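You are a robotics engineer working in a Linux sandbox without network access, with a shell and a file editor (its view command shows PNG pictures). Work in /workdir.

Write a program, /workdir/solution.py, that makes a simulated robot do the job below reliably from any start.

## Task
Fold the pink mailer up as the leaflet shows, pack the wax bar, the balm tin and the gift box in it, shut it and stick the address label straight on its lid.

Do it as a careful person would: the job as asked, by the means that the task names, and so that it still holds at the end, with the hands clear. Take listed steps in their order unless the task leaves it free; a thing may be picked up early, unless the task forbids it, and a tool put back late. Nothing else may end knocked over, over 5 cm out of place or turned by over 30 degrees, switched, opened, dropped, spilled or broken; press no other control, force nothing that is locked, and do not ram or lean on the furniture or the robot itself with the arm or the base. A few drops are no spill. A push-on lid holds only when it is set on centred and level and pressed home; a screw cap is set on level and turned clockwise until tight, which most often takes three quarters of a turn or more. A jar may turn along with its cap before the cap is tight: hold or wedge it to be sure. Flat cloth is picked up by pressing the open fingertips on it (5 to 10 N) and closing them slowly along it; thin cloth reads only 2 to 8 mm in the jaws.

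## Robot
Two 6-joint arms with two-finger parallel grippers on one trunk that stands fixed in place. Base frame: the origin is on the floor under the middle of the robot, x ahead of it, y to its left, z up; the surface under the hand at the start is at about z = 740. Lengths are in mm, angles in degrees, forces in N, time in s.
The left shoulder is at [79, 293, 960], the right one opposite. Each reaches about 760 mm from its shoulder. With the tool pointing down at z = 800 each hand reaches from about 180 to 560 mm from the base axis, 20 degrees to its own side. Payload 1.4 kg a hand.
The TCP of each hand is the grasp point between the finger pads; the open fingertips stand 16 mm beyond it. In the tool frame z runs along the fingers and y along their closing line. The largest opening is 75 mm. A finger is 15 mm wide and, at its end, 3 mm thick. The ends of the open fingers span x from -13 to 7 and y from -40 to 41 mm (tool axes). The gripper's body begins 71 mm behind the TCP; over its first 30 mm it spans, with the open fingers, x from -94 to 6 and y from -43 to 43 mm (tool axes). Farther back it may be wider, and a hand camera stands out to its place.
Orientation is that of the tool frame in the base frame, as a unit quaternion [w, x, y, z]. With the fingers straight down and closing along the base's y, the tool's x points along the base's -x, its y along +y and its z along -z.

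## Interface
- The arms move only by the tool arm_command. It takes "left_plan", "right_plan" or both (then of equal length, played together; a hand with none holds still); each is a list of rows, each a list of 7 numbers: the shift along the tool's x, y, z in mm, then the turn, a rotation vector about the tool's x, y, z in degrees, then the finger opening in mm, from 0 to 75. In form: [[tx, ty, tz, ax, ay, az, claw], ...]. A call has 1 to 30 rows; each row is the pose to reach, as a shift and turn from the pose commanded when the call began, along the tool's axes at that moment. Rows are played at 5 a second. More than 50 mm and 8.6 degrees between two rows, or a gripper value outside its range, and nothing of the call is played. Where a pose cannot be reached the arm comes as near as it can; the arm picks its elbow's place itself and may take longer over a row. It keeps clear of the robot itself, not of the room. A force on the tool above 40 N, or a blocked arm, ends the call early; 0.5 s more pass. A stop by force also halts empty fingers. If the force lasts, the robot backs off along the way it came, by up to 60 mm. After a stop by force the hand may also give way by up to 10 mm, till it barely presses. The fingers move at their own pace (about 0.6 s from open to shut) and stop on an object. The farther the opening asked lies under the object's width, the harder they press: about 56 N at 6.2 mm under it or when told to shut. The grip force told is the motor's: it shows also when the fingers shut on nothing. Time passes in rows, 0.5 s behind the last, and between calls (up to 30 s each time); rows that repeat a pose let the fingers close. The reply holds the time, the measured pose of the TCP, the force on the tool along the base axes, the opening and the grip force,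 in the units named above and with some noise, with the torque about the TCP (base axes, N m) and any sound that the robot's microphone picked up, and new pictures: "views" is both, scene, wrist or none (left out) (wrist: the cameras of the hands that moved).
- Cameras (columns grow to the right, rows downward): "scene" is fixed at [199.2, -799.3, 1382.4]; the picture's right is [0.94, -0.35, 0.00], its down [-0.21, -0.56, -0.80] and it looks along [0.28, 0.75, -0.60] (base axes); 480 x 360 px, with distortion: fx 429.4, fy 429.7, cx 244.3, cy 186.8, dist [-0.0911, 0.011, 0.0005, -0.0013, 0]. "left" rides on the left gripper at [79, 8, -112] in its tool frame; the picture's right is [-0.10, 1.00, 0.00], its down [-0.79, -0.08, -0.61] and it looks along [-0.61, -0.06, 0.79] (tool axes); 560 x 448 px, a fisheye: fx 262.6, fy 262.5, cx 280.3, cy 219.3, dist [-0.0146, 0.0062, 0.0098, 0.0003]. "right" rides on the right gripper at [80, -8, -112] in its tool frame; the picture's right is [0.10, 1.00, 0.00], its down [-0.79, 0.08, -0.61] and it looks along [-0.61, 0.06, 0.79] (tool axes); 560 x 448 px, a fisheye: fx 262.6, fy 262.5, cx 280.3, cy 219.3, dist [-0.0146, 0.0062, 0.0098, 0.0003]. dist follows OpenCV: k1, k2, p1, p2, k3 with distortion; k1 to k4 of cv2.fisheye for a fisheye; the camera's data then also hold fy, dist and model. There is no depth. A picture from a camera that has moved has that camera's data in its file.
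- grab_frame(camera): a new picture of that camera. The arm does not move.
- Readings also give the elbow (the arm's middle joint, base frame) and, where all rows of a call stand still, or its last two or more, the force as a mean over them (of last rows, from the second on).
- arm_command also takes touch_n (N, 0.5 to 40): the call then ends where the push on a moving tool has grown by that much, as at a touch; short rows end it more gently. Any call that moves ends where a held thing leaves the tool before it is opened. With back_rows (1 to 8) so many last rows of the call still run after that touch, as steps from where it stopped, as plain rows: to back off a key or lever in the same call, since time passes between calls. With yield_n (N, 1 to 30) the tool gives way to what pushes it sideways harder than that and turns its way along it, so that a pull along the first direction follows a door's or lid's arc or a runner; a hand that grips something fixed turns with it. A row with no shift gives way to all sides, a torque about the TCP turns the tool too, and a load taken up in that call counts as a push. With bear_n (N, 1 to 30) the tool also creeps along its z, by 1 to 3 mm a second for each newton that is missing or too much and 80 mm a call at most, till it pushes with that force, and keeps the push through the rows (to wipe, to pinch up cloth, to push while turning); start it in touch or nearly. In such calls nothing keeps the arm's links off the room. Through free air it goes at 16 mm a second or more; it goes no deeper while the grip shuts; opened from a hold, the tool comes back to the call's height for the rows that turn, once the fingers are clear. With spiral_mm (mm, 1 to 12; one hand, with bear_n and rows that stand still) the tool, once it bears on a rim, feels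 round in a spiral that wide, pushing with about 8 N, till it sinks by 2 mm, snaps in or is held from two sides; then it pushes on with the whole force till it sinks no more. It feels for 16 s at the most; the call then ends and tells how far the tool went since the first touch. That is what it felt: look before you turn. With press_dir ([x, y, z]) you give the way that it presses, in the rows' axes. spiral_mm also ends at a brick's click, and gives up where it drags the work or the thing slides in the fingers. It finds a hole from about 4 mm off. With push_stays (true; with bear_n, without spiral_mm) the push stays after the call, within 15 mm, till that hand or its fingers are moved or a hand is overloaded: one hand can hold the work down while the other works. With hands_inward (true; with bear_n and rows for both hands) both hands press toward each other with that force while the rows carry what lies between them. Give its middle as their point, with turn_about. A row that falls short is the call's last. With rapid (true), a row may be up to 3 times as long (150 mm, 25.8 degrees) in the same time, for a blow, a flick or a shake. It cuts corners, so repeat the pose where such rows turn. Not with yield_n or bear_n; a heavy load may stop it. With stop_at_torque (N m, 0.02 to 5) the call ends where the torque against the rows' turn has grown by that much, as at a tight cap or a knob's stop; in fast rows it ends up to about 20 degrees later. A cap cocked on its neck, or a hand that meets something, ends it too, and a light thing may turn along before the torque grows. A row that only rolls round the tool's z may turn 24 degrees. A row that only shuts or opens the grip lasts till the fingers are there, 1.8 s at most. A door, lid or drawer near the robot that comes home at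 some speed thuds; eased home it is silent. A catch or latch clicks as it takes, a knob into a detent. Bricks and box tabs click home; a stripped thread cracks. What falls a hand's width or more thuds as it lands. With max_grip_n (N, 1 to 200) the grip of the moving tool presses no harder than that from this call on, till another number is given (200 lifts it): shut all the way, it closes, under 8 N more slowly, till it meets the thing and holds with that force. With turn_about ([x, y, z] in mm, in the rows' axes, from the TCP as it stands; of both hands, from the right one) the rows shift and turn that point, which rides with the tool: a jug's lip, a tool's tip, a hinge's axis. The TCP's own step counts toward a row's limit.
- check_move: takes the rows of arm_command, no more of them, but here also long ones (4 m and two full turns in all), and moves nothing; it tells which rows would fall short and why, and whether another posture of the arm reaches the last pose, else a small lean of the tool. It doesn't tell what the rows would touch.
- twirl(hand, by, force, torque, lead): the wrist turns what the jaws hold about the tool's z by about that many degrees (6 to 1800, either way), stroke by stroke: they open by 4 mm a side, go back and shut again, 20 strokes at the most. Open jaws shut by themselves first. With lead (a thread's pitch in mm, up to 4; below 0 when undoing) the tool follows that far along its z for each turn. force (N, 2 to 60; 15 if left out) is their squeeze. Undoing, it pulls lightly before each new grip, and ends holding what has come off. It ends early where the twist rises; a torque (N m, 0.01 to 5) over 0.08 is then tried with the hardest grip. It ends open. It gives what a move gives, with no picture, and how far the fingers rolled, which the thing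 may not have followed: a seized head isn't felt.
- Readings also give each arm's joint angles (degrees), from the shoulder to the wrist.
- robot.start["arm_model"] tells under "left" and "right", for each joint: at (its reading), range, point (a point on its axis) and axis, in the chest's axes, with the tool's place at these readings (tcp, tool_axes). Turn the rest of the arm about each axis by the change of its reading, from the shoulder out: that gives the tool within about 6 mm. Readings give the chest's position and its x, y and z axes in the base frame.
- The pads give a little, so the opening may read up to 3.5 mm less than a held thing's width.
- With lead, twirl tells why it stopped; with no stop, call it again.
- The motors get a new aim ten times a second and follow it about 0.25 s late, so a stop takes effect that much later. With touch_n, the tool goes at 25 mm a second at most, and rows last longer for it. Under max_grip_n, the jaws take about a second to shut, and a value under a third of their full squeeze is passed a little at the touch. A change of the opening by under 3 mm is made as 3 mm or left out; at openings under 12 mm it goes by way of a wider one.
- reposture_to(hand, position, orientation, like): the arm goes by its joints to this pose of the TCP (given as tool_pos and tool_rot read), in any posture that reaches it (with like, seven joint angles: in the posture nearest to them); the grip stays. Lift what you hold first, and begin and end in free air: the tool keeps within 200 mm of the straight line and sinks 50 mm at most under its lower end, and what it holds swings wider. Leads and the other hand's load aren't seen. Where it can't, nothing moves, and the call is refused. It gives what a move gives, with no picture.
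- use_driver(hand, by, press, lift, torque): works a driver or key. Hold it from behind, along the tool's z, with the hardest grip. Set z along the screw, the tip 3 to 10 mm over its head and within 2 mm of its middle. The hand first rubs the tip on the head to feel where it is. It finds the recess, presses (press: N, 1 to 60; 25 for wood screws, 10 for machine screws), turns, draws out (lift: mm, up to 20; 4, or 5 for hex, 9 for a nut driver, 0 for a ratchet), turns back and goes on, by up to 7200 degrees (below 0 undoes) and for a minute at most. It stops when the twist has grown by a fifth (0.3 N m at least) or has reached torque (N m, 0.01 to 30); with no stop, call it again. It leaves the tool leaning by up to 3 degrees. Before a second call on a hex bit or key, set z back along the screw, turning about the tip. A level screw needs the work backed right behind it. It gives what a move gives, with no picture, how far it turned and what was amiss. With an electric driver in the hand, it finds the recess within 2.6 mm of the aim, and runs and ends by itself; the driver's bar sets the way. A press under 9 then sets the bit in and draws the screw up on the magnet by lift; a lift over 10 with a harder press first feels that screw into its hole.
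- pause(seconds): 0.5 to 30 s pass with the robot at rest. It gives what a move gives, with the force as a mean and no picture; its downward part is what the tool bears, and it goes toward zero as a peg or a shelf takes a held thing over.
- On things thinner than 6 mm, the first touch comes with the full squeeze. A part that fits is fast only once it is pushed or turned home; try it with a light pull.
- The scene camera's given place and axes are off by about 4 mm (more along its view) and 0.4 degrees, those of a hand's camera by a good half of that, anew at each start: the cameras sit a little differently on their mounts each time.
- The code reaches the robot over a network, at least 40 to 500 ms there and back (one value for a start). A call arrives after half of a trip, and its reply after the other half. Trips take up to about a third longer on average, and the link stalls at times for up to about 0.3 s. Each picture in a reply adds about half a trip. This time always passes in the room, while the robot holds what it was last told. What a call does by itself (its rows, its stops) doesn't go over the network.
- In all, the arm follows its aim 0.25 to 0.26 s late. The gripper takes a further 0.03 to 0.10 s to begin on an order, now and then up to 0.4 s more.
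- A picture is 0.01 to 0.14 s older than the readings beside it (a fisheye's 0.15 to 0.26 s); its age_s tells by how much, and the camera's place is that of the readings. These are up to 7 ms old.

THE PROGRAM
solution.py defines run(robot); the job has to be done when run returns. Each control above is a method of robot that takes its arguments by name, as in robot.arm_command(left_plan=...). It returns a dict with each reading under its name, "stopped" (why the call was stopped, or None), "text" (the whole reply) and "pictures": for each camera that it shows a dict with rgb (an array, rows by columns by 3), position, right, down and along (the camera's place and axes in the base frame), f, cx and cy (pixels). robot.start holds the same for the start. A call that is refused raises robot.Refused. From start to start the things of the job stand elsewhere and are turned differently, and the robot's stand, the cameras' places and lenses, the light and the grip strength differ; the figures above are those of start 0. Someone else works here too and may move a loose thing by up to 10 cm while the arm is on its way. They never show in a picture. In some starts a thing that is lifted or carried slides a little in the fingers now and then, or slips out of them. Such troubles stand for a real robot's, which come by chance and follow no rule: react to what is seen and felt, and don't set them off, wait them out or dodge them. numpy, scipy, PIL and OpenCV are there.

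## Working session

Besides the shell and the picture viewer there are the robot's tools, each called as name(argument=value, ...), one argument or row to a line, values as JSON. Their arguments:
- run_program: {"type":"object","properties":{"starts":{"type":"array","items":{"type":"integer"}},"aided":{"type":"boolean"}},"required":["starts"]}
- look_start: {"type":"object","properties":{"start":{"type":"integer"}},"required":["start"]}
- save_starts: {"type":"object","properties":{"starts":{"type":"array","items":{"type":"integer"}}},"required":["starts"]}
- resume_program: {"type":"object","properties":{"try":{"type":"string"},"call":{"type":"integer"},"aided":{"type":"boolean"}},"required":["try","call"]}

Start 0 reads:
clock: 0.0
left_tool_pos: [357.6, 167.0, 954.8]
left_tool_rot: [0.001, 0.005, 1.0, 0.003]
left_ft_force: [0.1, -0.9, -1.3]
left_moment: [0.02, 0.01, 0.0]
left_grip_width: 74.9
left_grip_force: 0.0
left_joint angles: [21.5, 21.0, 0.0, 85.3, 73.7, 90.3, 20.9]
left_elbow: [167.0, 258.1, 1206.1]
right_tool_pos: [302.9, -140.4, 995.0]
right_tool_rot: [0.001, -0.006, 1.0, -0.003]
right_ft_force: [0.2, 0.2, -0.2]
right_moment: [-0.01, 0.02, -0.04]
right_grip_width: 74.9
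right_grip_force: 0.1
right_joint angles: [29.3, 12.5, 0.0, 87.3, 80.3, 90.3, 28.6]
right_elbow: [127.0, -262.0, 1218.1]
chest position: [-0.1, -0.1, 960.0]
chest axes: [[1.0, 0.0, 0.0], [0.0, 1.0, 0.0], [0.0, 0.0, 1.0]]
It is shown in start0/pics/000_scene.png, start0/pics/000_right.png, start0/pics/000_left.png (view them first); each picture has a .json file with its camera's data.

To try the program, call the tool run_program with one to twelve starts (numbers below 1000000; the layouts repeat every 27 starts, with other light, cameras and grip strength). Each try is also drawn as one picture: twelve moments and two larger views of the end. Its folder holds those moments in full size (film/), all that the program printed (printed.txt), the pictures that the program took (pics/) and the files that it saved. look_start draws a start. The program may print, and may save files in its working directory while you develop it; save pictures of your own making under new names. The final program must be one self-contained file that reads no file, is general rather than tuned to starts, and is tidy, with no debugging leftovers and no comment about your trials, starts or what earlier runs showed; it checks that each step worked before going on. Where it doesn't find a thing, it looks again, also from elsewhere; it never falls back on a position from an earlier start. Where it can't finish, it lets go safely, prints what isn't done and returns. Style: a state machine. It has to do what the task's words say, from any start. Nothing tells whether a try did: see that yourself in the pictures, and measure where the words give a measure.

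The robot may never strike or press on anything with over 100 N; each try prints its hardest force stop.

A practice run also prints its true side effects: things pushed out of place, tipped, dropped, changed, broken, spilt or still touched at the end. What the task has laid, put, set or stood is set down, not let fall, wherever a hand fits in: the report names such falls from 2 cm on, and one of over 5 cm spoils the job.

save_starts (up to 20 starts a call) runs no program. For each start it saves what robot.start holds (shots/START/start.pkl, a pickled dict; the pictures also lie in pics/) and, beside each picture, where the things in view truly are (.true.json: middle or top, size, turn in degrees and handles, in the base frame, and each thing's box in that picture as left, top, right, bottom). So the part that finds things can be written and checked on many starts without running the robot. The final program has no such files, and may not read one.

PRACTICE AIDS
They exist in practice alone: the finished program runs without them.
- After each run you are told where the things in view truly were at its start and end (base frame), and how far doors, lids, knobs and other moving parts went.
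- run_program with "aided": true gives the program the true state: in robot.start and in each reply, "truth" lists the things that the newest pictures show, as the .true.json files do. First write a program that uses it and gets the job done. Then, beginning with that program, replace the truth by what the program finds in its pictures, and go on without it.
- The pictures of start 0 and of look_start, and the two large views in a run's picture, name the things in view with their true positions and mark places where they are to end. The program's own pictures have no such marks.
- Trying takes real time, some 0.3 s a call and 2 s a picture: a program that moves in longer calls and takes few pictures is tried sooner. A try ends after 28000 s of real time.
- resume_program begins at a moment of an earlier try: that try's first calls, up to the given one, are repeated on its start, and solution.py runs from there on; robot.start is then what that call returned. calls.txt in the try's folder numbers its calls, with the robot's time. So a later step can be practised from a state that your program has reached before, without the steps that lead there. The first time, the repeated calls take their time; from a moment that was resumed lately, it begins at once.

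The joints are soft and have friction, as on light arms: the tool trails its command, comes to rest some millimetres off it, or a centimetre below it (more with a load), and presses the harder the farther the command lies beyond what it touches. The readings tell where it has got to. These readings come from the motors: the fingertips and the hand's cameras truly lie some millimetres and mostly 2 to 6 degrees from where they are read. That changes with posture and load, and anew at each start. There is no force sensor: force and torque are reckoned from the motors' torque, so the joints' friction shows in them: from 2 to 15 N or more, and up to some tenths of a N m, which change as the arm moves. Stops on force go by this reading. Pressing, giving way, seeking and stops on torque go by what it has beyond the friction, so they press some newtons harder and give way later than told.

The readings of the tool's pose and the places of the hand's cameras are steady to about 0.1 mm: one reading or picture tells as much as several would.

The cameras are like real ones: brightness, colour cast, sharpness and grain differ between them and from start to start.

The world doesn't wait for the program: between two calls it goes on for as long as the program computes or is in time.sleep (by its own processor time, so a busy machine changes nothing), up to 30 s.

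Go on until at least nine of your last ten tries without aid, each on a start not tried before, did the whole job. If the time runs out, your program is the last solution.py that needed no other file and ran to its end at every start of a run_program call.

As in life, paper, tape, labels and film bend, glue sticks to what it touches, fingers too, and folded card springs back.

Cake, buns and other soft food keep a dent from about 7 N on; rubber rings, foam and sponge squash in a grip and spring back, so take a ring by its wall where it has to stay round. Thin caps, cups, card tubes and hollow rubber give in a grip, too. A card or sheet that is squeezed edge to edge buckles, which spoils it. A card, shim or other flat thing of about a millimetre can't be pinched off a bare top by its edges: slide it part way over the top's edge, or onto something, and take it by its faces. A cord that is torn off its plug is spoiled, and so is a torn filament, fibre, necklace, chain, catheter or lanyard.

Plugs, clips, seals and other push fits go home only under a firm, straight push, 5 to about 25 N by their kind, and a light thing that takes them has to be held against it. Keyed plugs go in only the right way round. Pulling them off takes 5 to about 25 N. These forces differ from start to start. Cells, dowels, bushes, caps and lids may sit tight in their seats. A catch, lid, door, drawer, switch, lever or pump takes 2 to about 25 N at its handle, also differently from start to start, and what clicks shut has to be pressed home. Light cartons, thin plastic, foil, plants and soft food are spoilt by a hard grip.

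```bash
cd /workdir; ls -laR . | head -50; for f in start0/pics/*.json; do echo $f; cat $f; echo; done; nproc; free -g; python3 -V
```

```text
.:
total 16
drwxr-xr-x  4 agent agent 4096 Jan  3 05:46 .
drwxr-xr-x 22 root  root  4096 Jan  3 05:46 ..
drwxr-xr-x  2 agent agent 4096 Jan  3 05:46 pics
drwxr-xr-x  3 agent agent 4096 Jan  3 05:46 start0

./pics:
total 8
drwxr-xr-x 2 agent agent 4096 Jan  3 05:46 .
drwxr-xr-x 4 agent agent 4096 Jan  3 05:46 ..

./start0:
total 12
drwxr-xr-x 3 agent agent 4096 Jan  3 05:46 .
drwxr-xr-x 4 agent agent 4096 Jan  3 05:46 ..
drwxr-xr-x 2 agent agent 4096 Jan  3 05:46 pics

./start0/pics:
total 1004
drwxr-xr-x 2 agent agent   4096 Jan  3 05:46 .
drwxr-xr-x 3 agent agent   4096 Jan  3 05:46 ..
-rw-r--r-- 1 agent agent    272 Jan  1  1970 000_left.json
-rw-r--r-- 1 agent agent 351145 Jan  1  1970 000_left.png
-rw-r--r-- 1 agent agent    273 Jan  1  1970 000_right.json
-rw-r--r-- 1 agent agent 376157 Jan  1  1970 000_right.png
-rw-r--r-- 1 agent agent    275 Jan  1  1970 000_scene.json
-rw-r--r-- 1 agent agent 276606 Jan  1  1970 000_scene.png
start0/pics/000_left.json
{"position": [278.4, 175.5, 1067.1], "right": [0.1073, 0.9942, 0.005], "down": [0.7846, -0.0877, 0.6138], "along": [0.6107, -0.0619, -0.7894], "f": 262.6, "cx": 280.3, "cy": 219.3, "fy": 262.5, "dist": [-0.0146, 0.0062, 0.0098, 0.0003], "model": "fisheye", "age_s": 0.187}
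start0/pics/000_right.json
{"position": [223.4, -149.6, 1106.7], "right": [-0.1101, 0.9939, -0.0062], "down": [0.7841, 0.0907, 0.614], "along": [0.6108, 0.0627, -0.7893], "f": 262.6, "cx": 280.3, "cy": 219.3, "fy": 262.5, "dist": [-0.0146, 0.0062, 0.0098, 0.0003], "model": "fisheye", "age_s": 0.159}
start0/pics/000_scene.json
{"position": [199.2, -799.3, 1382.4], "right": [0.9353, -0.3538, 0.0], "down": [-0.2136, -0.5646, -0.7973], "along": [0.2821, 0.7457, -0.6036], "f": 429.4, "cx": 244.3, "cy": 186.8, "fy": 429.7, "dist": [-0.0911, 0.011, 0.0005, -0.0013, 0], "model": "radial", "age_s": 0.045}
2
               total        used        free      shared  buff/cache   available
Mem:               3           0           3           0           0           3
Swap:              0           0           0
Python 3.13.15
```

View /workdir/start0/pics/000_scene.png

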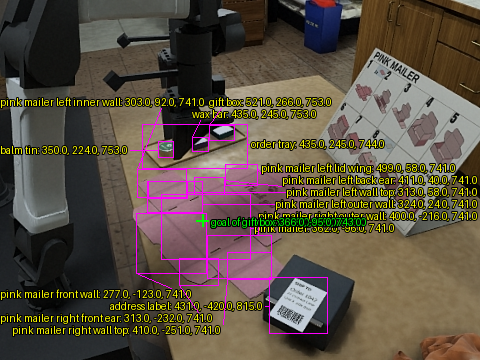

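View /workdir/start0/pics/000_right.png

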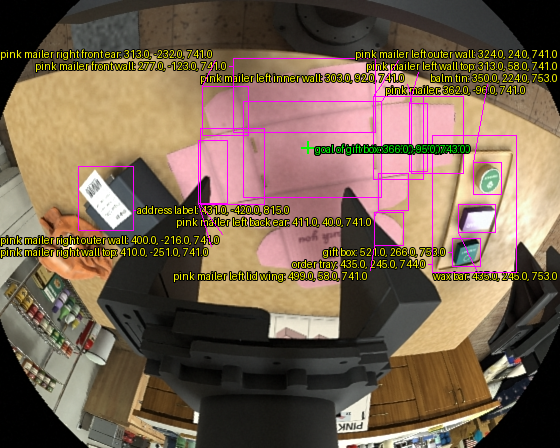

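View /workdir/start0/pics/000_left.png

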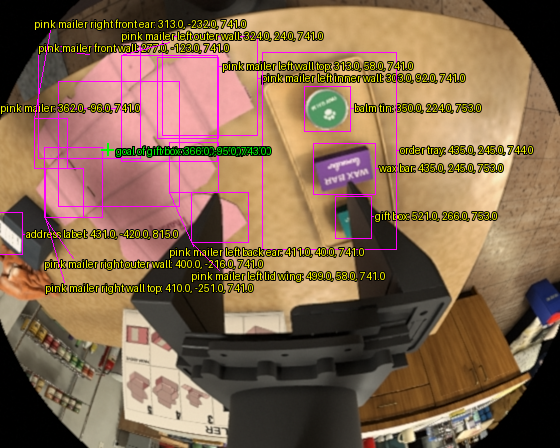

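save_starts(
  starts=[0,1,2,3,4,5,6,7,8,9,10,11,12,13,14,15,16,17,18,19],
)

```text
shots/0: start.pkl, pics/000_scene.true.json, pics/000_right.true.json, pics/000_left.true.json
shots/1: start.pkl, pics/000_scene.true.json, pics/000_right.true.json, pics/000_left.true.json
shots/2: start.pkl, pics/000_scene.true.json, pics/000_right.true.json, pics/000_left.true.json
shots/3: start.pkl, pics/000_scene.true.json, pics/000_right.true.json, pics/000_left.true.json
shots/4: start.pkl, pics/000_scene.true.json, pics/000_right.true.json, pics/000_left.true.json
shots/5: start.pkl, pics/000_scene.true.json, pics/000_right.true.json, pics/000_left.true.json
shots/6: start.pkl, pics/000_scene.true.json, pics/000_right.true.json, pics/000_left.true.json
shots/7: start.pkl, pics/000_scene.true.json, pics/000_right.true.json, pics/000_left.true.json
shots/8: start.pkl, pics/000_scene.true.json, pics/000_right.true.json, pics/000_left.true.json
shots/9: start.pkl, pics/000_scene.true.json, pics/000_right.true.json, pics/000_left.true.json
shots/10: start.pkl, pics/000_scene.true.json, pics/000_right.true.json, pics/000_left.true.json
shots/11: start.pkl, pics/000_scene.true.json, pics/000_right.true.json, pics/000_left.true.json
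shots/12: start.pkl, pics/000_scene.true.json, pics/000_right.true.json, pics/000_left.true.json
shots/13: start.pkl, pics/000_scene.true.json, pics/000_right.true.json, pics/000_left.true.json
shots/14: start.pkl, pics/000_scene.true.json, pics/000_right.true.json, pics/000_left.true.json
shots/15: start.pkl, pics/000_scene.true.json, pics/000_right.true.json, pics/000_left.true.json
shots/16: start.pkl, pics/000_scene.true.json, pics/000_right.true.json, pics/000_left.true.json
shots/17: start.pkl, pics/000_scene.true.json, pics/000_right.true.json, pics/000_left.true.json
shots/18: start.pkl, pics/000_scene.true.json, pics/000_right.true.json, pics/000_left.true.json
shots/19: start.pkl, pics/000_scene.true.json, pics/000_right.true.json, pics/000_left.true.json
```

```bash
cd /workdir; ls -R shots | head -30; cat shots/0/pics/*scene.true.json
```

```text
shots:
0
1
10
11
12
13
14
15
16
17
18
19
2
3
4
5
6
7
8
9

shots/0:
pics
start.pkl

shots/0/pics:
000_left.json
000_left.png
000_left.true.json
{"time_s": 0.0, "things": [{"name": "pink mailer", "centre": [362.0, -96.0, 741.0], "size": [186.0, 113.0, 3.0], "yaw": -73.0, "tilt": 0, "foot_top_z": [740.0, 743.0], "box": [161, 194, 250, 259]}, {"name": "wax bar", "centre": [435.0, 245.0, 753.0], "size": [75.0, 45.0, 18.0], "yaw": -79.0, "tilt": 0, "foot_top_z": [744.0, 762.0], "box": [192, 137, 208, 151]}, {"name": "pink mailer inside", "top": [366.0, -95.0, 743.0], "size": [142.0, 86.0], "yaw": -73.0}, {"name": "balm tin", "centre": [350.0, 224.0, 753.0], "size": [52.0, 52.0, 19.0], "yaw": -68.0, "tilt": 0, "foot_top_z": [744.0, 763.0], "box": [158, 141, 173, 157]}, {"name": "gift box", "centre": [521.0, 266.0, 753.0], "size": [52.0, 52.0, 18.0], "yaw": -72.0, "tilt": 0, "foot_top_z": [744.0, 762.0], "box": [209, 125,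 234, 140]}, {"name": "address label", "centre": [431.0, -420.0, 815.0], "size": [60.0, 90.0, 0.0], "yaw": -54.0, "tilt": 0, "foot_top_z": [814.0, 816.0], "box": [269, 277, 327, 333]}, {"name": "pink mailer left inner wall", "centre": [303.0, 92.0, 741.0], "handles": [[295.0, 115.0, 741.0]], "moves": "turns", "axis": [0.95, 0.3, 0.0], "pivot": [312.0, 61.0, 741.0], "now": 0.0, "shut_open": [90.0, 0.0], "box": [137, 169, 186, 197]}, {"name": "order tray", "centre": [435.0, 245.0, 744.0], "size": [130.0, 280.0, 9.0], "yaw": -76.0, "tilt": 0, "foot_top_z": [740.0, 749.0], "box": [142, 124, 247, 168]}, {"name": "pink mailer left wall top", "centre": [313.0, 58.0, 741.0], "moves": "turns", "axis": [0.95, 0.3, 0.0], "pivot": [314.0, 55.0, 741.0], "now": 0.0, "shut_open": [90.0, 0.0], "box": [148, 181, 187, 198]}, {"name": "pink mailer front wall", "centre": [277.0, -123.0, 741.0], "moves": "turns", "axis": [-0.3, 0.95, 0.0], "pivot": [308.0, -113.0, 741.0], "now": 0.0, "shut_open": [90.0, 0.0], "box": [136, 213, 206, 273]}, {"name": "pink mailer left back ear", "centre": [411.0, 40.0, 741.0], "handles": [[401.0, 57.0, 741.0]], "moves": "turns", "axis": [0.95, 0.3, 0.0], "pivot": [421.0, 16.0, 741.0], "now": 0.0, "shut_open": [90.0, 0.0], "box": [194, 177, 224, 194]}, {"name": "pink mailer left outer wall", "centre": [324.0, 24.0, 741.0], "moves": "turns", "axis": [0.95, 0.3, 0.0], "pivot": [334.0, -7.0, 741.0], "now": -0.0, "shut_open": [90.0, 0.0], "box": [147, 181, 202, 212]}, {"name": "pink mailer right front ear", "centre": [313.0, -232.0, 741.0], "handles": [[322.0, -250.0, 741.0]], "moves": "turns", "axis": [-0.95, -0.3, 0.0], "pivot": [303.0, -209.0, 741.0], "now": -0.0, "shut_open": [90.0, 0.0], "box": [179, 258, 218, 285]}, {"name": "pink mailer right outer wall", "centre":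 [400.0, -216.0, 741.0], "moves": "turns", "axis": [-0.95, -0.3, 0.0], "pivot": [390.0, -185.0, 741.0], "now": -0.0, "shut_open": [90.0, 0.0], "box": [207, 235, 271, 278]}, {"name": "pink mailer left lid wing", "centre": [499.0, 58.0, 741.0], "handles": [[502.0, 84.0, 741.0]], "moves": "turns", "axis": [0.95, 0.3, 0.0], "pivot": [504.0, 34.0, 741.0], "now": 0.0, "shut_open": [90.0, 0.0], "box": [225, 164, 257, 185]}, {"name": "pink mailer right wall top", "centre": [410.0, -251.0, 741.0], "moves": "turns", "axis": [-0.95, -0.3, 0.0], "pivot": [409.0, -247.0, 741.0], "now": 0.0, "shut_open": [90.0, 0.0], "box": [227, 252, 271, 279]}]}
```

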